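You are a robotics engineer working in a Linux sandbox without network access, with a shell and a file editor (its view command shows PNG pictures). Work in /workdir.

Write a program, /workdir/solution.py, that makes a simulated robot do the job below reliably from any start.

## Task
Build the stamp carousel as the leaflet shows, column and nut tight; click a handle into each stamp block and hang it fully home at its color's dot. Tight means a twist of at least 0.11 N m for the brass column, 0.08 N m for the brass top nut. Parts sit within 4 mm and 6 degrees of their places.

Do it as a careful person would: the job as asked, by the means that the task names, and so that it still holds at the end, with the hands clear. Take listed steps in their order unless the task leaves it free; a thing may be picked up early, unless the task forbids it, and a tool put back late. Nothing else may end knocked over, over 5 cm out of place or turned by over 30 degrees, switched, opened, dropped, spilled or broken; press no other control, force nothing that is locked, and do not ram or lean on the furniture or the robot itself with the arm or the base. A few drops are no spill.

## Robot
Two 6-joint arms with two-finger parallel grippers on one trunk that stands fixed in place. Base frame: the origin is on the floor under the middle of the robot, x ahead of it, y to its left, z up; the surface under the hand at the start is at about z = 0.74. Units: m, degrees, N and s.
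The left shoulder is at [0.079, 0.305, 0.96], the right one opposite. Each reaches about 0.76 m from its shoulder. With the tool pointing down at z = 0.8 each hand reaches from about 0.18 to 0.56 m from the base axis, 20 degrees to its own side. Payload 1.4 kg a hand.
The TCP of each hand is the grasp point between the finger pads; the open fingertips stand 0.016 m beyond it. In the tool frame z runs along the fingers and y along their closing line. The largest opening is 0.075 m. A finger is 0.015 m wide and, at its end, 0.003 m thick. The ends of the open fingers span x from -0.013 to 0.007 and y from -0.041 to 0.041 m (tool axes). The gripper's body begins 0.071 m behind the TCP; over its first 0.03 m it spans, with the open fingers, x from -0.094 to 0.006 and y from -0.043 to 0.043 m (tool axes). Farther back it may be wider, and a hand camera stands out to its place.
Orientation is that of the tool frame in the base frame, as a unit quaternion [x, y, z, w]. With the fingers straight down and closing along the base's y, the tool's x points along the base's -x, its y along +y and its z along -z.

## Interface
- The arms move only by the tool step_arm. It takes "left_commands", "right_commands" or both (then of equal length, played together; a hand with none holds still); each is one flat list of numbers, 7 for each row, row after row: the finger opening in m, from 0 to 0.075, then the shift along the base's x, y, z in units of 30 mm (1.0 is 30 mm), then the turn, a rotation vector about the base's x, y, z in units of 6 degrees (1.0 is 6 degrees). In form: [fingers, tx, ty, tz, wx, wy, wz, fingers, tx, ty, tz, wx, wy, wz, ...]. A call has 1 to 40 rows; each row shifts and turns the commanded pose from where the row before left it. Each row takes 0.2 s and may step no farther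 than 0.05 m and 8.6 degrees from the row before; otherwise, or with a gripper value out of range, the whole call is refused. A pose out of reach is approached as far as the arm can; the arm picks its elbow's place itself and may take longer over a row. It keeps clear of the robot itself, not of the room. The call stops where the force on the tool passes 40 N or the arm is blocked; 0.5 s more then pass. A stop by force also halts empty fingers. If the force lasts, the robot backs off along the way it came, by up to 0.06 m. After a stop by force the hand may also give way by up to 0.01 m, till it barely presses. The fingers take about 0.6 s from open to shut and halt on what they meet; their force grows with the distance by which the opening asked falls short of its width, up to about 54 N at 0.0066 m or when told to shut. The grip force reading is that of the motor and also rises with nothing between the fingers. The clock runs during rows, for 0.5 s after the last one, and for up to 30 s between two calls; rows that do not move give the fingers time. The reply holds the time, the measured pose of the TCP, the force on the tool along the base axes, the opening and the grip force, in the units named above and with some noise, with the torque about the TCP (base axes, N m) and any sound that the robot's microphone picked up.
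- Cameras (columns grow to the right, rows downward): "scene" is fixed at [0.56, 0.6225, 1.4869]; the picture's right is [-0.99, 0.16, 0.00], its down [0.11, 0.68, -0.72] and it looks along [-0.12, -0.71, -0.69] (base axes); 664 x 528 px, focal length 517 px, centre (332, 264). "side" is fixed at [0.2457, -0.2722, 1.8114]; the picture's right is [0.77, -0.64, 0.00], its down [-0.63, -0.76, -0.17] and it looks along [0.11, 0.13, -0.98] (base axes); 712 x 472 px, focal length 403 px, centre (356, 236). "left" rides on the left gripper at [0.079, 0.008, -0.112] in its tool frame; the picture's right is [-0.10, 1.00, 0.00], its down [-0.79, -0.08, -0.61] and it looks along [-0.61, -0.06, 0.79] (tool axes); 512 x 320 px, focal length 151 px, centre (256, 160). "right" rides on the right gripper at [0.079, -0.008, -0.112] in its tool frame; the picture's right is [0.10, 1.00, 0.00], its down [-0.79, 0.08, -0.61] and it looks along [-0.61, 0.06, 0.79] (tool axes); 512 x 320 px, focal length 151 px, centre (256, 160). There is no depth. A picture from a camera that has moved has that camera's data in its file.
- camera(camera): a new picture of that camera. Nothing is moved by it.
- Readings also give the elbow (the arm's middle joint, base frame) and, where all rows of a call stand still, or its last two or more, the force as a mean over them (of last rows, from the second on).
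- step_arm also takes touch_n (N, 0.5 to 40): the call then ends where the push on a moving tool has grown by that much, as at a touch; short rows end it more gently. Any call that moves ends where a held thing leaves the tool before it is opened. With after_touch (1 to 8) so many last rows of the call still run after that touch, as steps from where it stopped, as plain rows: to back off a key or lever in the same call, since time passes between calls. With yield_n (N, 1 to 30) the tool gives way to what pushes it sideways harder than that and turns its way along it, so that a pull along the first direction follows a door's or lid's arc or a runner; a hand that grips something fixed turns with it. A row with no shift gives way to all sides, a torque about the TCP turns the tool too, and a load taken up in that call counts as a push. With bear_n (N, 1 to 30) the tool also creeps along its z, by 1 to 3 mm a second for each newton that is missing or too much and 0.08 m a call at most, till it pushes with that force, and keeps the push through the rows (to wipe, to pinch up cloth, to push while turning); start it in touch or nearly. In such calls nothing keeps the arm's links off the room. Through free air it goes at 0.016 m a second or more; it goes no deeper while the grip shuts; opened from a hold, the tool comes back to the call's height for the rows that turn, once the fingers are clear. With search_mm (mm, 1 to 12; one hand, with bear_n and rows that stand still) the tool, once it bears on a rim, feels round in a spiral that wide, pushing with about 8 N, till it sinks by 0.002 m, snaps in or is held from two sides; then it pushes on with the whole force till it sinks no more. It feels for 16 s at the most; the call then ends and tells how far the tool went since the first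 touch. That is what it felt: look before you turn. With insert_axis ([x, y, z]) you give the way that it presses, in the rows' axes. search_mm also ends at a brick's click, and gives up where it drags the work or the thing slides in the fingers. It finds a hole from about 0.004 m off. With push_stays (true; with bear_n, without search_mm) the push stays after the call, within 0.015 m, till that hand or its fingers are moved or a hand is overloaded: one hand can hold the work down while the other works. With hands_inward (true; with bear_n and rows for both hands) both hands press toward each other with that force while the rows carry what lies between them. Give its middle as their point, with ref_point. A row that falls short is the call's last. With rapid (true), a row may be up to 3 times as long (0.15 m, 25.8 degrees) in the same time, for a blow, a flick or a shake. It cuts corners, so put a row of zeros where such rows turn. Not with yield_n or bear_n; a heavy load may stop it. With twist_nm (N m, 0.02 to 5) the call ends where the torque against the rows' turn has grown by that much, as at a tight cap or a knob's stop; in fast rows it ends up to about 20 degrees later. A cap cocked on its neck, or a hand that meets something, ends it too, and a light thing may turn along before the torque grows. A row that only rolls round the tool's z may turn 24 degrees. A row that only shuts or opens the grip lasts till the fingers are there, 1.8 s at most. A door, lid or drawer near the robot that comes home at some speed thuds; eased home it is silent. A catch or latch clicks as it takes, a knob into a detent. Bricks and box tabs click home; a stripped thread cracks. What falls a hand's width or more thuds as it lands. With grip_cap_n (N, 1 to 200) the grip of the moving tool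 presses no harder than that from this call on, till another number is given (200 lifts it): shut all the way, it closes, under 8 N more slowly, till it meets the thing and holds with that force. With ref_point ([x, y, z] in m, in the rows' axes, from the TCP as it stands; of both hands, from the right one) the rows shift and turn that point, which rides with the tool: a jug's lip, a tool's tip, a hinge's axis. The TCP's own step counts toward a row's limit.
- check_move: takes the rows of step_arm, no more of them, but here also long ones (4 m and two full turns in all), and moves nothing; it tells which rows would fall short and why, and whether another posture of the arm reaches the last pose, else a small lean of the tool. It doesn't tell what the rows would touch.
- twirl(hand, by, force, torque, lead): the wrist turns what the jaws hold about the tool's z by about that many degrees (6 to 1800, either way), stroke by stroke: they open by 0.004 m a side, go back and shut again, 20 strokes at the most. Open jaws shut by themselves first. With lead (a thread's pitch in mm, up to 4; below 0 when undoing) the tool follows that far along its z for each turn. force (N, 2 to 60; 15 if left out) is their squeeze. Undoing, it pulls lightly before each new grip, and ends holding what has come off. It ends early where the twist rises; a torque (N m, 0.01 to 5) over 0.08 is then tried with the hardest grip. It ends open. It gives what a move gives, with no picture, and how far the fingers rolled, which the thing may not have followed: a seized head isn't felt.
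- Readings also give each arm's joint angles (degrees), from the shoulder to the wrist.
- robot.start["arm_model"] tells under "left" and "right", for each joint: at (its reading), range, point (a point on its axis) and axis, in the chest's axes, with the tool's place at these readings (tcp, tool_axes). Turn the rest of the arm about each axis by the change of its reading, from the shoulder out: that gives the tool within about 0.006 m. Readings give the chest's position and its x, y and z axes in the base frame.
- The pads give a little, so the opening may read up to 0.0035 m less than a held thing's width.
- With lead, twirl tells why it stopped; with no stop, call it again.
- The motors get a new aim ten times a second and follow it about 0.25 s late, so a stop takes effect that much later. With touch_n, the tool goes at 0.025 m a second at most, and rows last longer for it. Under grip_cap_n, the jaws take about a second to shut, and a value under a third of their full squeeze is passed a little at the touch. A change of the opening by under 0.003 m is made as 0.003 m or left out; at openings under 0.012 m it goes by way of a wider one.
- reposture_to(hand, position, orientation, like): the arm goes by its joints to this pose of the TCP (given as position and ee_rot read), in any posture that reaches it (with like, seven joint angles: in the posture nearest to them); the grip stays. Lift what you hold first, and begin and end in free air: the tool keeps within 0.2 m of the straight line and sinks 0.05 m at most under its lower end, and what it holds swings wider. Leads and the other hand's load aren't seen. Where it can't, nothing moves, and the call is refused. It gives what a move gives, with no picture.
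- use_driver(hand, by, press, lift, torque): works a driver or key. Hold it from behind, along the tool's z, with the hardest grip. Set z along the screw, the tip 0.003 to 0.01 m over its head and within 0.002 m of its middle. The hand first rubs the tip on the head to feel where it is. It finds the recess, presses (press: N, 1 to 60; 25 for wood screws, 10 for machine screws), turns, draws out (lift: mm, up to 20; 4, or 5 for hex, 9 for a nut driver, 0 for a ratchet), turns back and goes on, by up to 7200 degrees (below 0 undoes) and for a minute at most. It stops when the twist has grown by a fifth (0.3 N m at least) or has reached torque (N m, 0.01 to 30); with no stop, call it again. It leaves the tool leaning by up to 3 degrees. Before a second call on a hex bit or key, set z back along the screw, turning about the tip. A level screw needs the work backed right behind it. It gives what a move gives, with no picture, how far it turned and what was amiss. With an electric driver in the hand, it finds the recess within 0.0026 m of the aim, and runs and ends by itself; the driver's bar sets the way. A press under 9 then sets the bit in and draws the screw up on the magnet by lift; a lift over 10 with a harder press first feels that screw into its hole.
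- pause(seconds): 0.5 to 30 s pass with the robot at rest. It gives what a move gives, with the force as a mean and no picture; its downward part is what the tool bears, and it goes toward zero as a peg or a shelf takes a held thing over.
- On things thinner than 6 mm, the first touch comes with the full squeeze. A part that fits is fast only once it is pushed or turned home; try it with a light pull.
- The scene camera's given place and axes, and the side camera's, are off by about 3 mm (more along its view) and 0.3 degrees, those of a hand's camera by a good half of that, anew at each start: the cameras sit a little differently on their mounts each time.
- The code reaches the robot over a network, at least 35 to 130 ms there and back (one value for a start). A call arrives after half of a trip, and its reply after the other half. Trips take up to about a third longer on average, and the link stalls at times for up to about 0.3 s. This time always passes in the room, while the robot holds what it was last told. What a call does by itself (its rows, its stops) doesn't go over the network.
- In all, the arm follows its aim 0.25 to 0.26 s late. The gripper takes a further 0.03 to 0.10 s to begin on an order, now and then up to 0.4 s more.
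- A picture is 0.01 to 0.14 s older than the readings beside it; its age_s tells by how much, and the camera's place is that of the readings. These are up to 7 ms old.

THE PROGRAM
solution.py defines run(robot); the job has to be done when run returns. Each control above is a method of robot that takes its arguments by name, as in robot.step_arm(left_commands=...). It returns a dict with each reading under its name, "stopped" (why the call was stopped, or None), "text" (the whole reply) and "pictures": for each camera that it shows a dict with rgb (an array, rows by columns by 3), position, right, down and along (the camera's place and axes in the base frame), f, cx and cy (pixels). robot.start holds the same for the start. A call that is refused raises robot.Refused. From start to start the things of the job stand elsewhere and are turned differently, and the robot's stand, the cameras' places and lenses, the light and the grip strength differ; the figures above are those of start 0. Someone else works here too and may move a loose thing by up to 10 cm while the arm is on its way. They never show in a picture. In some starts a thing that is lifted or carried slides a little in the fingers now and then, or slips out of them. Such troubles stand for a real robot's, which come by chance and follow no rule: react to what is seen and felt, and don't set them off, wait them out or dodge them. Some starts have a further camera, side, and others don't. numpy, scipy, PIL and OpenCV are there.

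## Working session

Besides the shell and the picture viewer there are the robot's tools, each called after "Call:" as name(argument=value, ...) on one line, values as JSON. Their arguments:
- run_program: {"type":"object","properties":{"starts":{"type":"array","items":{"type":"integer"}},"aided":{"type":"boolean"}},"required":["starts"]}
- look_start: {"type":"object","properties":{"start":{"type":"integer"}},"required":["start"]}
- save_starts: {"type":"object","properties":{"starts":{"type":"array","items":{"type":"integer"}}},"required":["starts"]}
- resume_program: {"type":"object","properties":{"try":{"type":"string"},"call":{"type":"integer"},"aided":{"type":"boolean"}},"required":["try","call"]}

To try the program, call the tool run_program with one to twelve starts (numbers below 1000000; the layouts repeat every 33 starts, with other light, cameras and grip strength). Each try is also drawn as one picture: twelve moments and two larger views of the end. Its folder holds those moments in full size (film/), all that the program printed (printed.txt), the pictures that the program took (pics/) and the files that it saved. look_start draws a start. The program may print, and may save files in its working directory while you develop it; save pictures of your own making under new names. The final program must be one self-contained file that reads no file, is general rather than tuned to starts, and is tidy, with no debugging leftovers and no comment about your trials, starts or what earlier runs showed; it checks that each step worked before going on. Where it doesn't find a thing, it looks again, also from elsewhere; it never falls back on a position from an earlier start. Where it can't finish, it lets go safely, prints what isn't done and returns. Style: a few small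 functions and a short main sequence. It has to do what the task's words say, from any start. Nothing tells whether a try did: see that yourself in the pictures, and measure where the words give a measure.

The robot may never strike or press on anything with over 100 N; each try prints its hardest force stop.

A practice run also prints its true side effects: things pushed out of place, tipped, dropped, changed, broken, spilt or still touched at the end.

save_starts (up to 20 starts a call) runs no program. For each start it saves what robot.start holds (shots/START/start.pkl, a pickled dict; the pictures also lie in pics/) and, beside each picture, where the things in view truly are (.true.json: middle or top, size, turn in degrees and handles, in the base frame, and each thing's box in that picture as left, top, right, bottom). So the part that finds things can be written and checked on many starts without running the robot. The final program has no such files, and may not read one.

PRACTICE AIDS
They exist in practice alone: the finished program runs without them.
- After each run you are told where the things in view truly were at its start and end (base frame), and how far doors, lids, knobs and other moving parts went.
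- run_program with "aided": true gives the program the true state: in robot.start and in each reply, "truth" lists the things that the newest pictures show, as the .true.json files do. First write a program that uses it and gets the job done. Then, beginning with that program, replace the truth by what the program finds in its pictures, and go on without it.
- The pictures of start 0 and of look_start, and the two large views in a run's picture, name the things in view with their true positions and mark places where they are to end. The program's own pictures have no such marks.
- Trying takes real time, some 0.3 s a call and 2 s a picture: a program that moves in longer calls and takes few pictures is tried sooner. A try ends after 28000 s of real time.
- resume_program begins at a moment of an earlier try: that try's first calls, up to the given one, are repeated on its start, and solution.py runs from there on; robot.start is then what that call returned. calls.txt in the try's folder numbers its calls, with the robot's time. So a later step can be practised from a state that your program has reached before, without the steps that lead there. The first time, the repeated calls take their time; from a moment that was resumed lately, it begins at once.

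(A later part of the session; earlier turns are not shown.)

```bash
cd /workdir; cat src/80_job.py src/85_main.py
```

```text
# ---------------------------------------------------------------- the job

HOME = 0.055        # from the wheel's axis to a stamp that is home in its slot
SITE_ROOM = 0.125       # kept clear round the carousel's axis


def choose_site(rig):
    """The arm that is to turn the screws, and a place for the carousel where it can do that from straight above."""
    foot = the(rig, 'foot')
    places = np.vstack([spot(foot.pose), GRID[::2, ::2].reshape(-1, 3)])
    edge, gap = on_map(rig.table.edge, places, 0.0), rig.table.gap(places)
    costs = 40 * np.maximum(0.11 - edge, 0) + 30 * np.maximum(0.2 - gap, 0) + 99 * ((edge < 0.07) | (gap < 0.08))
    costs[0] -= 2
    for part in rig.parts:
        if part is not foot and not part.holder:
            costs += (norm((places - part.middle)[:, :2]) < SITE_ROOM) * (1 if 'block' in part.kind else 3)
    spans = np.array([norm((places - arm.chain.root)[:, :2]) for arm in rig.arms])
    costs = costs + ((spans - 0.38) / 0.04) ** 2 + 99 * (spans > 0.425) + ((spans[::-1] - 0.56) / 0.04) ** 2
    side, index = np.unravel_index(costs.argmin(), costs.shape)
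    return rig.arms[side], at_height(places[index], TABLE)


def stand_foot(rig):
    rig.builder, rig.site = choose_site(rig)
    foot = the(rig, 'foot')
    for part in rig.parts:
        if part is not foot and not part.holder and norm((part.middle - rig.site)[:2]) < SITE_ROOM:
            move(rig, part, free_places(rig, part, partial(remoteness, [rig.builder] if 'block' in part.kind else rig.arms)))
    if norm((foot.middle - rig.site)[:2]) > 0.005:
        move(rig, foot, Goal(frame(rig.site) @ ROLLS))
    foot.pose = frame(at_height(foot.middle, TABLE))


def screw_on(rig, kind, base, top, sink, home, grip, turns):
    """Sets a part on the thread that ends at a height over a base, and tightens it."""
    part = the(rig, kind)
    if not part.built:
        seat(fetch(rig, part, on_top(base, top, arms=[rig.builder], tilt=0)), base, top, sink)
    tighten(rig.builder, part, base, home, grip, turns)


def fit_column(rig):
    if norm((the(rig, 'foot').middle - rig.site)[:2]) > 0.02:
        stand_foot(rig)
    screw_on(rig, 'column', the(rig, 'foot'), top=0.03, sink=0.005, home=0.02, grip=0.083, turns=4)


def wheel_is_down(rig, views):
    wheel, home = the(rig, 'wheel'), spot(the(rig, 'column').pose, 0.085)
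    wheel.pose = frame(home) @ spin(bearing(wheel.pose[:3, 0]))
    return measured(rig, wheel, views, 0.3) and norm(spot(wheel.pose) - home) < 0.006


def fit_wheel(rig):
    """Threads the wheel on the spindle's tip, from where it slides down once it is let go."""
    wheel, column = the(rig, 'wheel'), the(rig, 'column')
    if not wheel.built:
        arm = fetch(rig, wheel, on_top(column, 0.117, tilt=35))
        seat(arm, column, 0.117, 0.008)
        wheel.built = True
        withdraw(arm)
        wheel.sure = wheel_is_down(rig, [arm.look()])
    wheel.sure = wheel.built = wheel.sure or wheel_is_down(rig, look_everywhere(rig))
    if not wheel.sure:
        wheel.pose = frame(spot(column.pose, 0.108), wheel.pose[:3, :3])
        raise Trouble('the wheel does not slide down')


def fit_nut(rig):
    screw_on(rig, 'nut', the(rig, 'wheel'), top=0.0325, sink=0.003, home=0.0235, grip=0.0125, turns=6)


def join(rig, block, handle):
    """Lets go of a handle that has clicked into a block, and notes that the two have become a stamp."""
    stamp = Part(block.kind.replace('block', 'stamp'), frame(at_height((block.middle + spot(handle.pose)) / 2, TABLE)))
    arm = handle.holder
    handle.pass_to(None)
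    rig.parts = [part for part in rig.parts if part not in (block, handle)] + [stamp]
    rig.stock.remove('handle')
    rig.stock[rig.stock.index(block.kind)] = stamp.kind
    withdraw(arm)


def unjoin(rig, stamp):
    """Notes that a stamp has lost its block."""
    rig.stock[rig.stock.index(stamp.kind)] = stamp.kind.replace('stamp', 'block')
    rig.stock.append('handle')
    stamp.kind, stamp.shape, stamp.mount = 'handle', SHAPES['handle'], stamp.mount @ frame(UP * 0.012)
    stamp.built = False


def easiest_handle(rig, goal):
    """The cost of bringing a handle to a goal, and that handle."""
    costs = [(ease(handle.holder, goal) - 9 if handle.holder else route(rig, handle, goal)[0], handle)
             for handle in parts(rig, 'handle') or [the(rig, 'handle')]]
    return min(costs, key=lambda entry: entry[0])


def click_handle(colour, rig):
    block = the(rig, f'{colour} block')
    socket = lambda: on_top(block, 0.021, tilt=10)
    cost, handle = easiest_handle(rig, socket())
    remote = min(remoteness([arm], block.middle) for arm in rig.arms) > 2
    if remote or cost > 8 or block.holder or angle(axis(block.pose), UP) > 20:
        move(rig, block, free_places(rig, block, partial(remoteness, rig.arms)))
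        cost, handle = easiest_handle(rig, socket())
    arm, rig.heard = fetch(rig, handle, socket()), ''
    seat(arm, block, 0.021, 0.0075)
    for force in (20, 28):
        arm.press(-force * UP)
        show(arm, 'pressed')
        if 'snap' in rig.heard:
            return join(rig, block, handle)
    handle.missed = True
    raise Trouble(f'the handle does not click into the {colour} block')


def slot(wheel, colour, radius, over=0.0):
    """Where a stamp's bottom is in or before its slot, with its knob so far over the wheel."""
    return carry(wheel.pose, [level(SLOT[colour]) * radius + UP * (over - 0.0465)])[0]


def slot_goal(wheel, colour):
    return Goal(frame(slot(wheel, colour, HOME, 0.005)) @ ROLLS, slot(wheel, colour, HOME + 0.06) - slot(wheel, colour, HOME))


def line_up(stamp, wheel, colour):
    """Brings the held stamp upright to the mouth of its slot."""
    arm = stamp.holder
    for radius in (0.09, 0.078):
        views = [arm.look(), arm.rig.scene()]
        measure(arm.rig, stamp, views)
        measure(arm.rig, wheel, views)
        axes = swing(axis(stamp.pose), UP) @ stamp.pose[:3, :3]
        reach(arm, frame(slot(wheel, colour, radius, 0.007), axes) @ inverse(stamp.mount), 0.0012, spot(stamp.mount, 0.04))


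def slide_in(stamp, place):
    """Pushes the held stamp to the end of its slot and lowers it; draws it out again if it catches on the way."""
    arm, inward, stamp.built = stamp.holder, unit(place(0) - place(1)), True
    arm.line(frame(place(HOME - 0.001, 0.006) - spot(stamp.pose)) @ arm.pose(), 0.003)
    arm.press(3 * inward)
    show(arm, 'down r %.1f' % (1000 * (place(0) - spot(stamp.pose, 0.04)) @ inward))
    if (place(HOME) - spot(stamp.pose, 0.04)) @ inward < 0.005:
        arm.line(frame(UP * (place(HOME, 0.001) - spot(stamp.pose))) @ arm.pose(), 0.002)
    else:
        arm.press(0 * UP)
        reach(arm, frame(place(0.095, 0.007) - spot(stamp.pose)) @ arm.pose(), 0.003, step=0.004)
        stamp.built = False


def retake(rig, stamp):
    """Takes hold of a stamp that hangs in its slot."""
    hanging, choice = Goal(stamp.pose @ ROLLS, UP * 0.005), [hold for hold in holds(stamp.kind) if hold.height > 0.05]
    (_, hold), arm = min(((best_hold(arm, stamp, [hanging], choice, 30), arm) for arm in rig.arms), key=lambda entry: entry[0][0])
    if not hold:
        raise Trouble(f'no hand can take the {stamp.kind}')
    grasp(arm, stamp, hold, tool_for(arm, stamp, hold.mount, hold.opening, hanging), looks=False)


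def check_hanging(rig, stamp, views):
    """Sees by its knob whether a stamp is home, and whether it hangs in the wheel at all."""
    wheel, colour = the(rig, 'wheel'), stamp.shape.material
    home = slot(wheel, colour, HOME)
    knob = Part('knob', frame(home))
    masked = sights(views, sample(knob), [part for part in rig.parts if part not in (stamp, wheel)])
    places = frame([slot(wheel, colour, radius) for radius in np.arange(HOME, 0.075, 0.002)])
    start = places[agreement(knob.shape, places, masked).argmax()]
    stamp.pose, score = fit(knob.shape, start, masked, np.diag([0.002, 0.002, 0.0002, 0, 0, 0])[:3])
    stamp.built, stamp.sure = score > 0.2, score > 0.2 and norm((spot(stamp.pose) - home)[:2]) < 0.0035
    note('   hanging', colour, '%.2f' % score, mm(spot(stamp.pose) - home), 'r %.1f' % (1000 * norm((stamp.middle - wheel.middle)[:2])))


def hang_stamp(colour, rig):
    if f'{colour} block' in rig.stock:
        click_handle(colour, rig)
    stamp, wheel = the(rig, f'{colour} stamp'), the(rig, 'wheel')
    if stamp.sure:
        return
    if stamp.built:
        retake(rig, stamp)
    else:
        bring(fetch(rig, stamp, slot_goal(wheel, colour)), slot_goal(wheel, colour))
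    arm = stamp.holder
    for _ in range(4):
        if not stamp.built:
            line_up(stamp, wheel, colour)
        slide_in(stamp, partial(slot, wheel, colour))
        if stamp.built:
            break
    else:
        raise Trouble(f'the {colour} stamp catches in its slot')
    withdraw(arm)
    views = [arm.look(), rig.scene()]
    measure(rig, wheel, views)
    check_hanging(rig, stamp, views)
    if not stamp.sure:
        raise Trouble(f'the {colour} stamp is not home')


def check_stamps(rig):
    """Looks at the finished carousel, and hangs again what is not home."""
    views = look_everywhere(rig)
    measure(rig, the(rig, 'wheel'), views)
    for colour in COLOURS:
        check_hanging(rig, the(rig, f'{colour} stamp'), views)
    for colour in COLOURS:
        hang_stamp(colour, rig)


# ---------------------------------------------------------------- the main sequence

def lift_clear(arm):
    """Lifts what a hand holds; from under the wheel it is drawn out first."""
    for wheel in [wheel for wheel in parts(arm.rig, 'wheel') if wheel.sure]:
        out = (arm.load.middle - wheel.middle) * [1, 1, 0]
        if norm(out) < 0.1 and spot(arm.load.pose)[2] < wheel.middle[2]:
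            arm.line(frame(unit(out) * 0.105 - out) @ arm.pose(), 0.004)
    arm.load.built, arm.load.missed = False, True
    back_off(arm, LIFT)


def free_hands(rig):
    """After a mishap: eases off, gives up what is built in or lost, draws the hands back, and puts the rest down."""
    for arm in rig.arms:
        arm.mishaps.append(arm.pose())
        if arm.load and (arm.load.built and 'stamp' not in arm.load.kind or abs(arm.width - arm.hold.width + 0.001) > 0.006):
            arm.load.pass_to(None)
        bear(arm)
    for stamp in stamps_at_work(rig) if 'pop' in rig.heard else []:
        unjoin(rig, stamp)
    rig.heard = ''
    for arm in sorted(rig.arms, key=lambda arm: bool(arm.load)):
        if arm.load:
            lift_clear(arm)
        elif arm.hold and not arm.parked():
            withdraw(arm)
            swing_over(arm, arm.joints(arm.home))
    empty_hands(rig)


def attempt(rig, step):
    """Carries out a step; after a mishap it looks over the table and tries again.  Tells whether it got done."""
    for tries in range(8):
        try:
            if tries:
                free_hands(rig)
                survey(rig)
            step(rig)
            return True
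        except Trouble as trouble:
            print('Trouble:', trouble); note('TROUBLE', trouble)
    return False


def steps():
    yield 'look over the table', survey
    yield 'stand the foot in a free place', stand_foot
    yield 'screw the column on', fit_column
    yield 'put the wheel on', fit_wheel
    yield 'screw the nut on', fit_nut
    for colour in ('orange', 'red', 'purple', 'blue', 'green', 'yellow'):
        yield f'click a handle into the {colour} block', partial(click_handle, colour)
        yield f'hang the {colour} stamp', partial(hang_stamp, colour)
    yield 'check the stamps', check_stamps


def run(robot):
    rig, todo = Rig(robot), list(steps())
    while todo and attempt(rig, todo[0][1]):
        todo.pop(0)
    if todo:
        print('Not done:', '; '.join(name for name, _ in todo))
    for tidy in (free_hands, park) if todo else (park,):
        attempt(rig, tidy)
```

```bash
cd /workdir; cat src/20_arm.py src/50_table.py; cat dev/lib.py | head -80; cat dev/v23.py; cat final.sh mk.sh dev/e17.py
```

```text
# ---------------------------------------------------------------- moving an arm

SLACK = np.radians([[0.2, 0.25, 0.42, 0.24, 0.35, 0.3], [0, 0.04, 0, 0, 0, 0]])     # half dead band, and more per N m
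STIFFNESS = np.array([80.0, 80.0, 80.0, 10.0, 10.0, 10.0])      # N m per radian


def eased(count):
    """Shares of a way for rows that start and end gently."""
    speeds = np.minimum(np.minimum(np.arange(count), np.arange(count)[::-1]) + 1, 4)
    return np.cumsum(speeds) / speeds.sum()


def body_gap(tools):
    """How far fingertips, camera, gripper and wrist stay from where the robot keeps them off its plate and shoulders."""
    points = carry(tools, np.array([[0, 0, 0.01], [0.09, 0, -0.12], [-0.09, 0, -0.07], [-0.044, 0, -0.2]]))
    plate = norm(np.maximum(points[..., ::2] - [0.14, 0.84], 0)) - 0.06
    shoulders = norm(np.maximum(np.abs(np.abs(points) - [0.06, 0.3, 0.5]) - [0, 0, 0.5], 0)) - 0.08
    return np.min([plate, shoulders, points[..., 0] - 0.05], (0, -1))


class Arm:
    """Moves one hand by its true pose, making up for the joints' friction and give."""

    def __init__(self, rig, name):
        self.rig, self.name = rig, name
        self.sign = 1 if name == 'left' else -1
        self.chain = Chain(rig.robot.start['arm_model'][name], np.array(rig.robot.start['chest position']))
        self.side = np.zeros(6)         # where the motors' aim stands within the dead bands
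        self.push = np.zeros(3)         # the force that the hand is to exert
        self.fix = np.eye(4)            # what the model missed in the last picture, in tool axes
        self.opening = OPEN
        self.load = self.hold = None        # the part in the hand, and how it is held
        self.mishaps = []       # poses at which something went wrong
        self.home = frame([0.22, 0.35 * self.sign, 0.95], attitude(0))
        self.read(rig.robot.start)

    @property
    def other(self):
        return self.rig.arms[self.sign > 0]

    def read(self, reply):
        q = np.radians(reply[self.name + '_joint angles'])[JOINTS]
        p, R, points, axes = self.chain.frames(q)
        read = Rotation.from_quat(reply[self.name + '_ee_rot']).as_matrix()
        J = np.r_[15 * np.cross(axes, p - points).T, axes.T, np.eye(6)]
        miss = np.r_[15 * (reply[self.name + '_position'] - p), rotvec(read @ R.T), np.zeros(6)]
        self.q = q + np.linalg.lstsq(J, miss, rcond=None)[0]        # both readings are rounded
        self.width = reply[self.name + '_grip_width']
        self.force = np.array(reply[self.name + '_ft_force'])
        self.torque = np.array(reply[self.name + '_ft_torque'])

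    def pose(self, q=None):
        return self.rig.calibration.pose(self, self.q if q is None else q) @ self.fix

    def parked(self):
        return norm(spot(self.pose()) - spot(self.home)) < 0.03

    def links(self, tool):
        return self.chain.solve(frame(-self.rig.calibration.base(self)) @ tool @ inverse(self.fix))

    def joints(self, tool):
        """Motor angles that bring the hand truly to a pose."""
        q = links = self.links(tool)
        if np.isnan(links).any():
            raise Trouble(f'the {self.name} hand cannot reach {np.round(spot(tool), 3)}')
        for _ in range(2):
            q = links - self.rig.calibration.bend(self, q)
        return q

    def room(self, tools):
        """How many degrees the joints stay from their limits, from a straight elbow and from the body at these poses."""
        links = self.links(tools)
        q = links - self.rig.calibration.bend(self, WORKING)
        room = np.minimum(q - self.chain.limits[0], self.chain.limits[1] - q).min(-1)
        elbow = np.degrees(np.minimum(links, self.chain.solve(tools))[..., 2])
        return np.nan_to_num(np.min([np.degrees(room), (elbow - 22) / 2.5, 500 * body_gap(tools)], 0), nan=-90)

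    def straight(self, goal, step=0.02):
        """Motor angles along a straight line to a pose."""
        start, turns = self.pose(), np.degrees(np.abs(self.joints(goal) - self.q)) / [2, 1.5, 2, 3, 4, 5]
        change = difference(goal, start)
        return [self.joints(nudged(start, change * share)) for share in eased(int(max(norm(change[:3]) / step, *turns)) + 2)]

    def slack(self, q):
        return SLACK[0] + SLACK[1] * np.abs(self.chain.load(q))

    def aim(self, q):
        """The commanded pose that holds the arm at q against friction and the push."""
        p, _, points, axes = self.chain.frames(q)
        return self.chain.pose(q + self.side * self.slack(q) + np.cross(axes, p - points) @ self.push / STIFFNESS)

    def rows(self, path, push=None):
        """Rows of step_arm for a path of motor angles, along which the push changes evenly."""
        rows, before, aim = [], self.q, self.aim(self.q)
        for q, force in zip(path, np.linspace(self.push, self.push if push is None else push, len(path) + 1)[1:]):
            self.side, self.push = np.clip(self.side + (q - before) / np.radians(0.12), -1, 1), force
            change = difference(self.aim(q), aim)
            shift, twist = change[:3], np.degrees(change[3:])
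            count = int(max(norm(shift) / 0.049, norm(twist) / 8.5)) + 1
            rows += [[self.opening, *(shift / 0.03 / count), *(twist / 6 / count)]] * count
            before, aim = q, nudged(aim, change)
        return rows

    def play(self, rows, **options):
        """Runs rows; returns why they were stopped, or None."""
        for first in range(0, len(rows), 40):
            commands = [float(x) for x in np.ravel(rows[first:first + 40])]
            reply = self.rig.call('step_arm', **{self.name + '_commands': commands}, **options)
            if reply['stopped'] or 'out of reach' in reply['text']:
                self.side = np.zeros(6)
                return reply['stopped'] or 'out of reach'
        return None

    def follow(self, path, push=None):
        stopped = self.play(self.rows(path, push))
        if stopped:
            raise Trouble(f'the {self.name} arm stopped: {stopped}')
        self.side = np.clip(self.side + (path[-1] - self.q) / self.slack(self.q), -1, 1)

    def line(self, goal, step=0.02):
        self.follow(self.straight(goal, step))

    def press(self, push):
        """Changes the force that the hand exerts, staying where it is."""
        if norm(push - self.push):
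            self.follow([self.q] * (int(norm(push - self.push) / 2) + 1), push)

    def settle(self, goal, within, tip, along):
        """Nudges a point of the hand until it is that near its goal across a direction, and within 2 mm along it.
        Returns False where something is in the way."""
        asked, target = np.zeros(3), carry(goal, tip[None])[0]
        start = carry(self.pose(), tip[None])[0]
        for count in range(10):
            at = carry(self.pose(), tip[None])[0]
            if norm(asked - (at - start)) > 0.025 or norm(self.force + self.push) > 15:
                self.line(frame(at - start - asked) @ self.pose())
                return norm(target - at) < 0.007
            _, _, points, axes = self.chain.frames(self.q)
            moves, miss, across = np.cross(axes, at - points), target - at, np.eye(3) - np.outer(along, along)
            if norm(miss) > 0.006 or norm(difference(goal, self.pose())[3:]) > np.radians(2.5 + count / 4):
                asked += miss
                self.line(goal, 0.005)
                continue
            if abs(miss @ along) > 0.002 * (1 + count / 8):
                steps = [np.linalg.pinv(moves.T * np.isin(range(6), (big, 3, 4)), 0.1) @ miss for big in (1, 2)]
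                step = min(steps, key=lambda step: norm(step @ moves - miss) + 0.05 * norm(step))
            elif norm(across @ miss) > within * (1 + count / 8):
                step = np.linalg.pinv(across @ moves.T * np.isin(range(6), (3, 4)), 0.3) @ miss     # the wrist sticks least
            else:
                break
            asked += step @ moves
            self.follow([self.q + step / 2, self.q + step])
        return True

    def grip(self, opening, force=200):
        self.opening = opening
        self.play([[opening, 0, 0, 0, 0, 0, 0]], grip_cap_n=force)

    def look(self):
        """A picture of the hand's camera with its true pose."""
        view = self.rig.picture(self.name)
        change = self.rig.calibration.place_hand(self, view)
        model = self.rig.calibration.pose(self, self.q)
        self.fix = np.eye(4) if change is None else inverse(model) @ nudged(model, change)
        return self.rig.mask_hands(view)


class Rig:
    """The robot with its two arms and their calibration, and what it knows of the table and the parts."""

    def __init__(self, robot):
        self.robot = robot
        self.arms = self.left, self.right = Arm(self, 'left'), Arm(self, 'right')
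        self.calibration = Calibration({arm.name: arm.chain for arm in self.arms})
        self.wood = {camera: View(robot.start['pictures'][camera]).usual for camera in ('left', 'right', 'scene')}
        self.table = self.builder = self.site = None
        self.parts, self.heard = [], ''
        self.stock = ['foot', 'column', 'wheel', 'nut'] + [f'{colour} block' for colour in COLOURS] + ['handle'] * 6

    def call(self, control, **arguments):
        try:
            reply = getattr(self.robot, control)(**arguments)
        except self.robot.Refused as refusal:
            raise Trouble(f'{control} was refused: {refusal}')
        for arm in self.arms:
            arm.read(reply)
        sounds = ' '.join(line for line in reply['text'].split('\n') if line.startswith('heard'))
        self.heard += sounds
        if 'pop' in sounds:
            raise Trouble('a handle came out of its block')
        return reply

    def picture(self, camera):
        return View(self.robot.camera(camera=camera)['pictures'][camera], self.wood[camera])

    def mask_hands(self, view):
        for arm in self.arms:
            for piece in hand(arm.width).pieces:
                view.cover(view.clear, carry(arm.pose(), piece))
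        view.clear = cv2.erode(view.clear, np.ones((3, 3)))
        return view

    def scene(self):
        view = self.picture('scene')
        if self.calibration.grain is None:
            self.calibration.grain = Grain(view)
        else:
            self.calibration.grain.add(view)
        self.calibration.place_scene(view)
        return self.mask_hands(view)


# ---------------------------------------------------------------- the table, and keeping clear of what is on it

def patches(mask, size):
    """The convex hulls of a mask's large patches that are so many cells wide, the largest first."""
    wide = cv2.morphologyEx(np.uint8(mask), cv2.MORPH_OPEN, np.ones((size, size)))
    outlines = cv2.findContours(wide, cv2.RETR_EXTERNAL, cv2.CHAIN_APPROX_SIMPLE)[0]
    return [cv2.fillConvexPoly(np.zeros_like(wide), cv2.convexHull(outline), 1)
            for outline in sorted(outlines, key=cv2.contourArea, reverse=True) if cv2.contourArea(outline) > 400]


def distance_map(mask):
    return (cv2.distanceTransform(np.uint8(mask == 0), cv2.DIST_L2, 5) - 0.5) * CELL


def on_map(image, points, outside):
    return lookup(image, ((points[..., :2] - GRID[0, 0, :2]) / CELL)[..., ::-1], outside)


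class Table:
    """The table's top, the cork rack on it, and large things that are no parts."""
    RACK = np.array([0.05, 0.0825, 0.015])      # its corner from the middle of its underside

    def __init__(self, views):
        shares = [material_map(some, GRID, 'wood') + material_map(some, GRID, 'cork') for some in (views, views[:-1])]
        self.bare = blur(np.maximum(*shares), 1) > 0.62         # the arms hide some of it from the last view, the scene's
        self.top = (patches(self.bare, 7) or [np.uint8(self.bare)])[0]
        self.edge, self.clutter = distance_map(1 - self.top), np.ones_like(self.top, np.float32)
        cork = material_map(views, GRID + UP * self.RACK, 'cork') * self.top
        place = GRID.reshape(-1, 3)[blur(cork, 9).argmax()]
        rim = np.array([[x, y, 0] for x, y in product(np.linspace(-1, 1, 15), repeat=2) if max(abs(x), abs(y)) == 1])
        inner, outer = [np.vstack([rim * (self.RACK + side * far) for far in (0.003, 0.008, 0.02)]) for side in (-1, 1)]
        placed = lambda x: nudged(frame(place), x @ np.diag([0.012, 0.02, 0, 0, 0, 0.5])[[0, 1, 5]])
        contrast = lambda poses: (on_map(cork, carry(poses, inner), 0.0) - on_map(cork, carry(poses, outer), 0.0)).sum(1)
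        self.rack = placed(climb(lambda x: 5 * contrast(placed(x)), 3, 8))

    def note_clutter(self, parts):
        covered = (self.top > self.bare) & (self.rack_gap(GRID) > 0.02)
        for part in parts:
            covered &= norm((GRID - part.middle)[..., :2]) > part.shape.radius + 0.025
        self.clutter = distance_map(sum(patches(covered, 13), 0 * self.top))

    def rack_gap(self, points):
        return (np.abs(carry(inverse(self.rack), points)) - self.RACK).max(-1)

    def gap(self, points):
        """How far points stay from the rack and the clutter."""
        return np.minimum(self.rack_gap(points), np.maximum(on_map(self.clutter, points, 1.0), points[..., 2] - TABLE - 0.3))


def others_than(rig, part):
    """Surface points of all parts but one."""
    return np.vstack([np.zeros((0, 3))] + [other.surface for other in rig.parts if other is not part])


def obstacles(arm):
    """Surface points of all that an arm must not touch on its way."""
    return np.vstack([others_than(arm.rig, arm.load), carry(arm.other.pose(), hand(arm.other.width).surface)])


def clearance(rig, solid, poses, cloud):
    """How far a solid stays from everything at each of these poses.  The flat table may be come nearer to."""
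    surface = carry(poses, solid.surface)
    gaps = np.minimum(2.5 * (surface[..., 2] - TABLE), rig.table.gap(surface) if rig.table else 1.0)
    return np.minimum(gaps.min(-1), solid.gap(carry(inverse(poses), cloud)).min(-1, initial=1.0))


def free_room(rig, places, *without):
    """The radius of bare table round some places."""
    room = np.minimum(on_map(rig.table.edge, places, 0.0), rig.table.gap(places))
    for part in rig.parts:
        if part not in without and not part.holder:
            room = np.minimum(room, cKDTree(part.surface[:, :2]).query(places[..., :2])[0])
    return room


def raised(arm, q, degrees):
    """Motor angles with the shoulder drawn back, which lifts the hand and, as far as can be, keeps its lean."""
    return np.clip(q + np.radians(degrees) * np.array([0, -1, 0, 1, 0, 0]), *(arm.chain.limits + [[0.04], [-0.04]]))


def through(corners):
    """Motor angles for rows that start and end gently and pass the given ones."""
    corners = np.array(corners)
    sizes = np.degrees(np.abs(np.diff(corners, axis=0))) / [4.5, 4.5, 5.5, 7, 7, 8]
    ends = np.r_[0, np.cumsum(sizes.max(1) + 1e-6)]
    along = ends[-1] * eased(int(0.9 * ends[-1]) + 4)
    return np.array([np.interp(along, ends, joint) for joint in corners.T]).T


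def path_clearance(arm, path, cloud):
    tools = np.array([arm.pose(q) for q in path])
    gaps = np.minimum(clearance(arm.rig, hand(max(arm.opening, arm.width)), tools, cloud), body_gap(tools) + 0.025)
    if arm.load:
        gaps = np.minimum(gaps, clearance(arm.rig, arm.load.shape, tools @ arm.load.mount, cloud))
    return gaps


def travel(arm, goal):
    """Takes the hand to a pose, over whatever is in the way.  An idle other hand is parked first."""
    if not arm.other.load and not arm.other.parked():
        swing_over(arm.other, arm.other.joints(arm.other.home))
    swing_over(arm, arm.joints(goal))


def stand_offs(arm, q):
    """These motor angles, and others from which the hand gets to them straight down or along its fingers."""
    backs = [back for far in (0.06, 0.12) for back in (frame(UP * far) @ arm.pose(q), arm.pose(q) @ frame(-UP * far))]
    return list(enumerate([q] + [arm.joints(back) for back in backs if arm.room(back) > 0]))


def swing_over(arm, goal):
    """Moves the motors to a goal along the first of ever wider ways that is free enough."""
    cloud, ends, best = obstacles(arm), np.array([arm.q, goal]), (-1.0, None)
    least = np.minimum(path_clearance(arm, ends, cloud) - 0.003, 0.025)
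    pairs = sorted(product(stand_offs(arm, arm.q), stand_offs(arm, goal)), key=lambda pair: pair[0][0] + pair[1][0])
    rises = sorted(product((0, 6, 13, 22, 32), repeat=2), key=sum)
    for count, (((_, start), (_, end)), (first, second)) in enumerate(product(pairs, rises)):
        path = through([arm.q, start, raised(arm, start, first), raised(arm, end, second), end, goal])
        checks = np.vstack([path, (path[1:] + path[:-1]) / 2])
        apart = np.degrees(np.abs(checks[:, None] - ends).max(-1))
        wanted = np.minimum(least + 0.003 * np.maximum(apart - 2, 0), 0.028).min(1)
        best = max(best, ((path_clearance(arm, checks, cloud) - wanted).min(), path), key=lambda entry: entry[0])
        if best[0] > -min(0.0001 * count, 0.008):
            break
    if best[0] < -0.02:
        arm.mishaps.append(arm.pose(goal))
        raise Trouble(f'the {arm.name} hand finds no free way')
    arm.follow(best[1])
import os,sys,time,glob; os.environ['OMP_NUM_THREADS']='1'; os.environ['OPENBLAS_NUM_THREADS']='1'
sys.path.insert(0,'/workdir/dev')
from common import *
import common
for f in sorted(glob.glob('/workdir/src/[0-8]*.py'))+['/workdir/dev/harness.py']: exec(compile(open(f).read(),f,'exec'))
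cv2.setNumThreads(1)
np.set_printoptions(precision=3,suppress=True,linewidth=190)
SURVEYED=(2,4,7,10,12,15,19,21,23,27,29,31)
def views(name):
    """calibrated survey views"""
    out=[]
    for d in pickle.load(open(f'/workdir/tmp/{name}.pkl','rb')):
        v=View(dict(rgb=d['rgb'],position=d['eye'],right=d['axes'][:,0],down=d['axes'][:,1],along=d['axes'][:,2],f=d['f'],cx=d['centre'][0]+.5,cy=d['centre'][1]+.5))
        v.rgb,v.hand,v.call=d['rgb'],d['hand'],d['call']
        if 'tool' in d:
            v.tool=frame(*d['tool']); v.width=d['width']
            for pc in hand(v.width).pieces: v.cover(v.clear,carry(v.tool,pc))
            v.clear=cv2.erode(v.clear,np.ones((3,3)))
        out.append(v)
    return out
def readlog(run):
    f=open(f'/workdir/runs/{run}/log.pkl','rb')
    while True:
        try: yield pickle.load(f)
        except EOFError: return
def inview(v,c,m=15):
    u=v.project(np.array(c,float)); return np.all(np.abs(u-v.centre)<v.centre-m) and (np.array(c)-v.eye)@v.axes[:,2]>0.02
def tparts(n,T=None):
    out=[]
    for t in truth(n) if T is None else T:
        k=[k for k in SHAPES if 'stamp' not in k and k in t['name'].replace('stamp block','block')][0]; S=SHAPES[k]; c=np.array(t['centre']); ti=np.radians(t['tilt'])
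        a=UP*np.cos(ti)+level(t['yaw'])*np.sin(ti)*(-1 if k=='handle' else 1)
        R=swing(UP,a) if t['tilt']>2 else turn(UP*np.radians(t['yaw']))
        out.append(Part(k,frame(c-a*S.height/2,R))); out[-1].t=t
    return out
def crop(v,part,half=None,n=200,poses=None,rgb=None):
    """zoomed picture round a part with its outline"""
    c=spot(part.pose,part.shape.height/2); half=half or 0.65*max(part.shape.height,2*part.shape.radius)+0.008
    u=v.project(c); h=half*v.f/((c-v.eye)@v.axes[:,2]); s=n/2/h
    M=np.array([[s,0,n/2-s*u[0]],[0,s,n/2-s*u[1]]]); im=cv2.warpAffine(gam(v.rgb if rgb is None else rgb),M,(n,n),flags=cv2.INTER_CUBIC)
    for pose,col in poses or [(part.pose,(0,255,0))]:
        P=carry(pose,part.shape.edges(carry(inverse(pose),v.eye[None])[0])[0])
        for x in v.project(P)@M[:,:2].T+M[:,2]:
            if 0<=x[0]<n-.5 and 0<=x[1]<n-.5: im[int(round(x[1])),int(round(x[0]))]=col
    return im
def label(im,t): cv2.putText(im,t,(2,11),0,0.38,(255,255,0)); return im
def replay(run,cp,upto,off=0):
    """rig from a checkpoint, with the readings of a later call; returns rig and that call's log entries"""
    d,n,last=pickle.loads(zlib.decompress(open(f'/workdir/runs/{cp}','rb').read()))
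    class R:
        Refused=Exception
        def camera(s,camera): return s.next
    r=R(); r.start=last; r.n=n; r.last=last; r.truth=None
    rig,_=unflatten(d,{},r); out={}
    st=next(readlog(run))[2]; rig.wood={c:View(st['pictures'][c]).usual for c in ('left','right','scene')}
    for i,(nm,k,x) in enumerate(readlog(run)):
        j=i+off
        if j<=n: continue
        if j>upto: break
        if nm=='camera':
            r.next=x; r.truth=x.get('truth'); v=rig.scene() if k['camera']=='scene' else getattr(rig,k['camera']).look(); v.rgb=x['pictures'][k['camera']]['rgb']; out[j]=v
        else:
            r.last=x
            for a in rig.arms: a.read(x)
    return rig,out
"""zoomed hand pictures: run:call ..."""
from lib import *
want={}
for a in sys.argv[1:]: r,c=a.split(':'); want.setdefault(r,[]).append(int(c))
ims=[]
for run,cs in want.items():
    for j,(nm,k,x) in enumerate(readlog(run.replace('/','_start'))):
        if j in cs and nm=='camera':
            im=gam(x['pictures'][k['camera']]['rgb']); h=int(os.environ.get('H',55))
            if k['camera']!='scene': cx=256+(0 if k['camera']=='left' else 0); im=im[160-h-10:160+h-10,cx-h:cx+h]
            ims.append(label(cv2.resize(im,(260,260),interpolation=cv2.INTER_CUBIC),f'{run}#{j} {k["camera"]}'))
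        if j>max(cs): break
save(tile(ims,5),'n1.png')
#!/bin/sh
cat src/[0-8]*.py | grep -v "^ *\(note\|show\)(" | sed "s/; note('TROUBLE', trouble)//" > ${1:-solution.py}
#!/bin/bash
# mk.sh experiment-file
cd /workdir; cat src/[0-8]*.py dev/harness.py dev/trace.py "$1" > solution.py; python -c "import ast;ast.parse(open('solution.py').read())"
FAULT=[]
_likeliest=likeliest
def likeliest(*a):
    if FAULT: FAULT.pop(); raise Trouble('(practice: recovery from a failed seat)')
    return _likeliest(*a)
def experiment(robot):
    rig=Rig(Spy(robot)); todo=list(steps()); pick_=int(robot.start['left_position'][1]*1e4)%6
    drill=['red block','red block','blue block','blue block','nut on','column on'][pick_] if DRILL else 'none'
    for i,(name,step) in enumerate(todo):
        note('=====',name,'call',rig.robot.n,'t',rig.robot.last['time_s'])
        if name.endswith(drill): FAULT.append(1)
        if not attempt(rig,step):
            print('NOT DONE',name)
            for tidy in (free_hands, park): attempt(rig, tidy)
            return
        snap(rig,str(i))
    park(rig); note('END call',rig.robot.n,'t',rig.robot.last['time_s']); print('DONE')
DRILL=False
```

```bash
cd /workdir; cat src/40_vision.py; cat dev/x22.py
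```

```text
# ---------------------------------------------------------------- finding and measuring parts

GRID, CELL = Grain.grid([0.15, -0.9], [0.95, 0.8])[::2, ::2], 2 * Grain.CELL


def climb(score, size, rounds=5, count=250):
    """The x, in standard deviations of its prior, for which a log likelihood is highest."""
    mean, covariance = np.zeros(size), np.eye(size)
    for _ in range(rounds):
        x = mean + RANDOM.standard_normal((count, size)) @ np.linalg.cholesky(covariance).T * 1.3
        best = x[np.argsort(norm(x) ** 2 / 2 - score(x))[:count // 10]]
        mean, covariance = best.mean(0), np.cov(best.T) + 0.04 * covariance
    return mean


def blot(view, mask, part):
    for hull in part.shape.hulls():
        view.cover(mask, carry(part.pose, hull))


def sights(views, points, others=()):
    """The best views of some points, each with a mask of what neither hands nor other parts hide, and a weight."""
    found, centre = [], points.mean(0)
    for view in views:
        depth, mask = (centre - view.eye) @ view.axes[:, 2], view.clear.copy()
        rays = points[:, None] + unit(view.eye - points)[:, None] * np.arange(0.006, 0.2, 0.003)[:, None]
        for other in others:
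            if norm(other.middle - centre) < 0.3 and other.shape.gap(carry(inverse(other.pose), rays)).min() < 0:
                blot(view, mask, other)
        weight, clear = min(view.f / depth / 800, 1.0), lookup(mask, view.project(points)).mean()
        if depth > 0.03 and clear > 0.02:
            found.append((weight * clear, (view, mask, weight)))
    return [entry for _, entry in sorted(found, key=lambda entry: -entry[0])[:4]]


def sample(part):
    """Some points of a part's surface, clear of its two ends."""
    points = part.shape.surface[np.abs(part.shape.surface[:, 2] / part.shape.height - 0.55) < 0.44]
    return carry(part.pose, points[::len(points) // 60 + 1])


def agreement(shape, poses, masked):
    """How well the pictures' colours bear out these poses: near 1 for the true one."""
    inside, halo, normals = shape.probes
    total = np.zeros(len(poses))
    for material, points, importance in inside + [(shape.material, halo, -0.6)]:
        points, have, seen = carry(poses, points), 0.0, 0.02
        for view, mask, weight in masked:
            pixels = view.project(points)
            weights = weight * lookup(mask, pixels)
            if importance < 0:
                gaze = unit(spot(poses[0]) - view.eye) @ poses[:, :3, :3]
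                weights = weights * np.exp(-(gaze @ normals.T / 0.3) ** 2)
            have, seen = have + (weights * view.share(material, pixels)).mean(1), seen + weights.mean(1)
        total = total + importance * have / seen
    return total / sum(importance for _, _, importance in inside)


def edge_strengths(shape, pose, view, mask):
    """For each point of the outline: how edge-like the picture is across it, and how a change of pose moves it."""
    points, tangents, outward, materials = shape.edges(carry(inverse(pose), view.eye[None])[0])
    points, R = carry(pose, points), pose[:3, :3]
    pixels = view.project(points)
    slopes = (view.project(points[:, None] + 1e-4 * np.eye(3)) - pixels[:, None]) / 1e-4
    normals = unit(np.einsum('ni,nij->nj', tangents @ R.T, slopes))[:, ::-1] * [1, -1]
    pull = np.einsum('nij,nj->ni', slopes, normals)
    sign = np.sign((pull * (outward @ R.T)).sum(1))[:, None]
    lines = pixels[:, None] + (normals * sign)[:, None] * np.arange(-20, 21)[:, None] / 2
    tones = lookup(blur(view.tones, 0.6), lines) * [2.2, 2.0, 1.0]
    step = norm(tones[:, 5:-3] - tones[:, 3:-5])
    own = np.zeros(lines.shape[:2])
    for material in set(materials):
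        own[materials == material] = view.share(material, lines[materials == material])
    own = (own[:, :-2] + own[:, 1:-1] + own[:, 2:]) / 3
    strength = step / (step + 0.2) * (0.25 + own[:, :-6] * (1 - own[:, 6:]))
    seen = lookup(mask, lines[:, 16:25]).min(1) > 0.5
    moves = np.c_[pull, np.cross(points - spot(pose, shape.middle), pull)] * sign
    return np.float32(strength[seen]), moves[seen]


def fit(shape, pose, masked, freedom):
    """Fits a pose to the pictures.  The rows of freedom are its likely shifts and turns about its middle."""
    moved = lambda x: nudged(pose, x @ freedom, shape.middle)
    x = climb(lambda x: 150 * agreement(shape, moved(x), masked), len(freedom), 3, 150)
    for scale in (0.5, 0.25):
        found = [edge_strengths(shape, moved(x), view, mask) for view, mask, _ in masked]
        if sum(len(strength) for strength, _ in found) < 12:
            return pose, 0.0
        strength, moves = map(np.concatenate, zip(*found))
        likely = np.log(0.06 + strength)

        def score(step):
            across = np.clip(16 + 2 * step * scale @ freedom @ moves.T, 0, 32)
            cells = np.dstack([across, np.broadcast_to(np.arange(len(moves)), across.shape)])
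            return 0.5 * lookup(likely, cells).sum(1) + (norm(step) ** 2 - norm(x + step * scale) ** 2) / 2
        x = x + scale * climb(score, len(freedom), 6)
    return moved(x), agreement(shape, moved(x)[None], masked)[0]


def resting(shape, shift=0.003):
    """The freedom of a part that lies or stands on something."""
    tilt = 0.07 if shape is SHAPES['handle'] else 0.005
    return np.diag([shift, shift, 0.0005, tilt, tilt, 0.08])


def material_map(views, grid, material):
    """The share of a material at points, over the views that show them."""
    have, seen = 0.0, 0.1
    for view in views:
        pixels = view.project(grid)
        weights = lookup(view.clear, pixels) * np.clip(view.f / norm(grid - view.eye) / 800, 0, 1)
        have, seen = have + weights * view.share(material, pixels), seen + weights
    return np.float32(have / seen)


def peaks(shape, views, allowed, height, count):
    """Places where the middle of such a shape may be."""
    grid = GRID + UP * height / 1000
    share, sigma = material_map(views, grid, shape.material), 0.45 * shape.radius / CELL
    blob = (blur(share, sigma) - 0.7 * blur(share, 2.5 * sigma)) * allowed
    tops = (blob == cv2.dilate(blob, np.ones((7, 7)))) & (blob > 0.08)
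    return grid[tops][np.argsort(-blob[tops])[:count]]


def unlikely(rig, shape, poses):
    """What speaks against poses in which a part floats over the table and the rack, or sinks into anything."""
    local = shape.surface[::len(shape.surface) // 100 + 1]
    points = carry(poses, local)
    support = np.minimum(points[..., 2] - TABLE, rig.table.rack_gap(points))
    misfit = np.maximum(support.min(1), -support[:, norm(local[:, :2]) > 0.004].min(1))       # pegs go in holes
    near = [part for part in rig.parts if norm(part.middle - spot(poses[0])) < 0.2]
    overlap = np.max([0 * misfit] + [-part.shape.gap(carry(inverse(part.pose), points)).min(1) for part in near], 0)
    return 30 * np.maximum(misfit - 0.003, 0) + 50 * np.maximum(overlap - 0.002, 0)


def guess(rig, shape, masked, place, rest):
    """The best pose of a shape that rests in a given way near a place, and its merit."""
    long, merit = shape.height > 0.1, lambda poses: agreement(shape, poses, masked) - unlikely(rig, shape, poses)
    count = 500 if shape.dots or long else 150 if rest[1] % 180 else 40
    spread, best = 0.02 if long else 0.003 + shape.radius / 15, (-9.0, None)
    for scale in (1.0, 0.5, 1.0, 1.0) if long else (1.0, 0.5):
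        middles = place + RANDOM.normal(0, spread * scale, (count, 3)) * [1, 1, 0]
        poses = frame(middles) @ spin(RANDOM.uniform(0, 360, count)) @ pitch(rest[1]) @ frame(-UP * shape.middle)
        start = poses[merit(poses).argmax()]
        moved = lambda x: nudged(start, x @ np.diag([spread / 2, spread / 2, 0, 0, 0, 0.15])[[0, 1, 5]], shape.middle)
        pose = moved(climb(lambda x: 150 * merit(moved(x)), 3, 3, 50))
        best = max(best, (merit(pose[None])[0], pose), key=lambda entry: entry[0])
        place = spot(best[1], shape.middle)
        if best[0] < 0.12:
            break
    return best


def parts(rig, kind):
    return [part for part in rig.parts if part.kind == kind]


def stamps_at_work(rig):
    return [part for part in rig.parts if 'stamp' in part.kind and not part.sure]


def missing(rig, kind):
    return rig.stock.count(kind) - len(parts(rig, kind))


def upside_down(part, views):
    """Whether a standing nut shows the hole of its thread, or a standing block its rubber."""
    top, signs = spot(part.pose, part.shape.height), []
    for view, _, _ in sights(views, top + circle(8) * 0.005):
        inner, ring = [view.project(top + circle(12) * part.shape.radius * share) for share in (0.1, 0.5)]
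        if part.kind == 'nut':
            signs.append(np.sort(lookup(view.tones[..., 2], ring))[2] - lookup(view.tones[..., 2], inner).min() - 0.3)
        elif 'block' in part.kind:
            signs.append((view.share('dark', ring) - view.share(part.shape.material, ring)).mean() - 0.3)
    return angle(axis(part.pose), UP) < 10 and np.median(signs or [0]) > 0


def search(rig, kind, views, least):
    """Adds the missing parts of a kind that the pictures bear out so well, and blots them out of the pictures."""
    shape, likely = SHAPES[kind], []
    for rank, rest in enumerate(shape.rests):
        for place in peaks(shape, views, rig.table.top, rest[0], missing(rig, kind) + 3):
            merit, pose = guess(rig, shape, sights(views, place + circle(8) * shape.radius), place, rest)
            likely.append((merit - rank * (0.015 if kind == 'handle' else 0.2), pose))
    for merit, pose in sorted(likely, key=lambda entry: -entry[0]):
        part = Part(kind, pose)
        if merit > 0.1 and missing(rig, kind) and unlikely(rig, shape, pose[None]) < 0.2:
            part.pose, part.score = fit(shape, pose, sights(views, sample(part)), resting(shape))
            if part.score - unlikely(rig, shape, part.pose[None]) > least:
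                rig.parts.append(part)
                if upside_down(part, views):
                    part.pose = part.pose @ frame(UP * shape.height) @ pitch(180)
                for view in views:
                    blot(view, view.clear, part)
import re,os,glob,numpy as np
np.set_printoptions(precision=1,suppress=True,linewidth=200)
S=[]
vec=lambda s:np.array([float(x) for x in s.split()])
for f in sorted(glob.glob('/workdir/runs/03[345]*/notes.txt')):
    L=open(f).read().split('\n')
    for i,l in enumerate(L):
        m=re.match(r'#(\d+) t=\d+ seat (.) (\w+) block',l)
        if not m: continue
        try:
            h=re.search(r'sc (\S+) .*in hand \[(.*?)\] a\[(.*?)\] true-\[(.*?)\] tilt (\S+)/(\d+)',L[i+1]); b=re.search(r'at \[(.*?)\] true-\[(.*?)\]',L[i+2]); rim=vec(re.search(r'rim +\[(.*?)\]',L[i+3]).group(1))
            if not h or not b: continue
        except AttributeError: continue
        P=[]; j=i+4
        while L[j].startswith('   peck'): P.append([vec(x) for x in re.findall(r'\[(.*?)\]',L[j])[:2]]); j+=1
        if not P: continue
        P=np.array(P); pos=vec(b.group(1)); span=np.hypot(pos[0]-60,pos[1]-(300 if m.group(2)=='L' else -300))
        res='noin' if 'not go in' in L[j] else 'noclick' if any('not click' in x for x in L[j:j+4]) else 'ok' if 'TROUBLE' not in L[j] else 'other'
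        need=vec(h.group(4))-vec(b.group(2))
        S.append((f.split('/')[-2],int(m.group(1)),m.group(2),span,len(P),res,need,P,rim,vec(h.group(3)),float(h.group(5)),int(h.group(6)),'FAILED' in L[i+1],float(h.group(1))))
print(len(S),{r:sum(s[5]==r for s in S) for r in ('ok','noin','noclick','other')})
print('pecks',np.bincount([s[4] for s in S if s[5]=='ok']))
for lo,hi in ((0,350),(350,400),(400,450),(450,490),(490,600)):
    T=[s for s in S if lo<=s[3]<hi]; print(lo,hi,len(T),'fail',sum(s[5]!='ok' for s in T),'pecks %.1f'%np.mean([s[4] for s in T]))
for nm,c in (('tilt0',lambda s:abs(s[9][0])<.09),('tilt10',lambda s:abs(s[9][0])>=.09),('measfail',lambda s:s[12]),('truetilt>=4',lambda s:s[11]>=4),('truetilt<4',lambda s:s[11]<4),('L',lambda s:s[2]=='L'),('R',lambda s:s[2]=='R')):
    T=[s for s in S if c(s)]; print(nm,len(T),'fail',sum(s[5]!='ok' for s in T),'pecks %.1f'%np.mean([s[4] for s in T]))
for s in S:
    if s[5]!='ok':
        d=np.linalg.norm(s[7][:,1,:2]-s[6][:2],axis=1); print(s[0],s[1],s[2],'%.0f'%s[3],s[5],s[4],'need',s[6],'rim',s[8][2],'tilt',s[10],s[11],'F'*s[12],'nearest',np.sort(d)[:3],'z',s[7][:,1,2].min(),s[7][:,1,2].max())
ok=[s for s in S if s[5]=='ok']; E=np.array([s[7][-1,1,:2]-s[6][:2] for s in ok]); print('in - need',E.mean(0),E.std(0),'landing',np.array([s[7][-1,1,:2] for s in ok]).std(0))
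D=np.vstack([s[7][:-1,1,:2]-s[7][:-1,0,:2] for s in S if len(s[7])>1]); print('landing-offset',D.std(0))
import pickle; pickle.dump(S,open('/workdir/tmp/seats.pkl','wb'))
```

```bash
cd /workdir; cat dev/trace.py; python dev/x22.py | tail -32 | cut -c1-170
```

```text
# ---- tracing
def traced(name, after=None):
    f = globals()[name]
    def g(*a, **k):
        rig = next((x if isinstance(x, Rig) else x.rig if isinstance(x, Arm) else x.holder.rig for x in a if isinstance(x, (Rig, Arm)) or isinstance(x, Part) and x.holder), None)
        t = time.process_time(); head = f"#{rig.robot.n} t={rig.robot.last['time_s']:.0f} {name} " + ' '.join(x.name[0].upper() if isinstance(x, Arm) else x.kind for x in a if isinstance(x, (Arm, Part)))
        if not after: note(head)
        r = f(*a, **k)
        if after: note('  ' + head, after(r, *a, **k), '(%.1fs)' % (time.process_time() - t))
        return r
    globals()[name] = g
def mm(v): return '[' + ' '.join('%.1f' % (x * 1000) for x in v) + ']'
def holdstr(h): return 's%.0f tilt%d at%s o%.0f c%.1f' % (h.height * 1000, h.tilt, mm(spot(h.mount, h.height)[::2]), h.opening * 1000, h.cost)
def nearest_truth(rig, part):
    c = spot(part.pose, part.shape.height / 2); key = part.kind.replace(' block', ' stamp')
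    if 'stamp' in part.kind: c = spot(part.pose, 0.0105)
    ts = [t for t in rig.robot.truth or [] if key in t['name']]
    if not ts: return ''
    t = min(ts, key=lambda t: norm(np.array(t['centre']) - c))
    return 'true-' + mm(c - t['centre']) + ' tilt %.1f/%d' % (angle(axis(part.pose), UP), t['tilt'])
_measured = measured
def measured(rig, part, views, least=0.25):
    t = time.process_time(); before = part.pose; r = _measured(rig, part, views, least); d = part.middle - spot(before, part.shape.middle)
    s = 'sc %.2f d%s r%.1f ' % (part.score, mm(d), np.degrees(norm(rotvec(part.pose @ inverse(before)))))
    if part.holder: s += 'in hand %s a%s ' % (mm(spot(part.mount, part.holder.hold.height)), np.round(axis(part.mount), 2))
    else: s += 'at ' + mm(spot(part.pose)) + ' '
    note(f'  #{rig.robot.n} meas {part.kind}', s + nearest_truth(rig, part), '' if r else 'FAILED'); return r
traced('route', lambda r, *a: 'cost %.1f ' % r[0] + ' | '.join(arm.name[0].upper() + ' ' + holdstr(h) for arm, h in r[1]))
for _n in ('pick', 'hand_over', 'put', 'seat', 'survey', 'move'): traced(_n)
def snap(rig, name):
    checkpoint(rig, name)
def run(robot):
    try: experiment(robot)
    except Exception: traceback.print_exc(limit=-3, file=sys.stdout); note(traceback.format_exc())
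400 450 77 fail 10 pecks 5.1
450 490 38 fail 1 pecks 3.6
490 600 22 fail 3 pecks 4.4
tilt0 132 fail 15 pecks 4.8
tilt10 75 fail 5 pecks 3.9
measfail 43 fail 8 pecks 6.2
truetilt>=4 29 fail 9 pecks 6.7
truetilt<4 178 fail 11 pecks 4.1
L 152 fail 11 pecks 4.2
R 55 fail 9 pecks 5.5
033_start1 467 R 440 noin 14 need [ 0.4 -1.6  2.3] rim 2.2 tilt 1.3 4  nearest [0.4 0.9 1.1] z 2.0 2.7
033_start1 736 L 333 noin 14 need [-1.6  1.8  1.4] rim 1.6 tilt 5.8 2  nearest [0.9 1.6 1.7] z 1.1 1.4
033_start10 875 R 434 noclick 3 need [ 0.6  1.7 -0.7] rim 0.1 tilt 9.8 14  nearest [2.1 3.4 4. ] z -5.2 0.8
033_start16 891 L 416 noclick 6 need [-2.6  1.4  5.4] rim 4.2 tilt 0.7 9 F nearest [0.3 2.1 2.1] z -1.7 4.4
033_start32 772 R 426 noin 14 need [ 0.7  0.5 -1.2] rim -1.5 tilt 2.6 1  nearest [0.2 1.  1.3] z -2.2 -1.5
033_start9 406 L 311 noclick 10 need [-0.5 -1.8  4.4] rim 3.7 tilt 0.8 7 F nearest [0.5 1.3 1.3] z -2.1 4.0
034_start19 646 L 413 noin 14 need [-0.3  1.5  0.5] rim 0.2 tilt 1.9 4  nearest [0.5 1.1 1.4] z -0.2 0.2
034_start25 492 R 393 noin 14 need [ 0.  -0.5  1.5] rim 0.5 tilt 1.2 3  nearest [0.8 0.8 1.3] z 0.5 0.9
034_start30 402 R 366 noin 14 need [-0.3 -1.5  2.6] rim 1.7 tilt 1.5 2  nearest [0.8 0.9 1.2] z 2.0 2.7
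035_start144 429 R 442 noin 14 need [-0.1 -1.9  1.5] rim 0.6 tilt 2.1 2  nearest [0.8 1.2 1.4] z 0.3 1.0
035_start144 882 L 409 noclick 9 need [-0.6  0.6  1.8] rim 1.4 tilt 0.8 9 F nearest [0.6 0.9 0.9] z -4.7 1.5
035_start150 601 R 448 noin 14 need [ 2.6 -2.4 -0.2] rim -1.4 tilt 0.5 1 F nearest [2.1 2.3 2.9] z -1.7 -0.9
035_start154 529 L 503 noin 14 need [ 2.5 -1.8  0.3] rim 0.5 tilt 0.7 2 F nearest [1.  1.6 3. ] z 0.1 1.2
035_start155 512 R 426 noin 14 need [-7.2 -4.8  0.5] rim -0.4 tilt 2.1 2  nearest [5.6 7.1 8.1] z -0.8 0.1
035_start155 1144 L 479 noin 14 need [0.6 1.9 2. ] rim 2.0 tilt 1.0 4 F nearest [0.7 1.  1.4] z 1.6 2.3
035_start157 665 L 293 noin 14 need [-1.3  0.8  0.5] rim -0.0 tilt 0.5 7 F nearest [1.1 1.1 1.5] z -0.3 0.3
035_start162 763 L 406 noin 14 need [-0.3  0.1  1.7] rim 1.3 tilt 0.9 13 F nearest [0.8 0.9 0.9] z 1.0 1.9
035_start162 1017 L 507 noin 14 need [ 1.3 -1.3 -1.6] rim -1.8 tilt 2.0 3  nearest [0.4 0.4 1.2] z -2.1 -1.1
035_start162 1206 R 368 noin 14 need [ 0.5 -1.8  1.9] rim 1.6 tilt 1.1 2  nearest [0.8 0.9 1.5] z 1.8 2.3
035_start164 779 L 507 noin 14 need [-2.6  2.1  3.1] rim 2.0 tilt 1.1 0  nearest [0.5 1.1 1.4] z 1.8 2.6
in - need [-1.7  0.6] [1.9 1.7] landing [1.9 2.3]
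landing-offset [1.  0.9]
```

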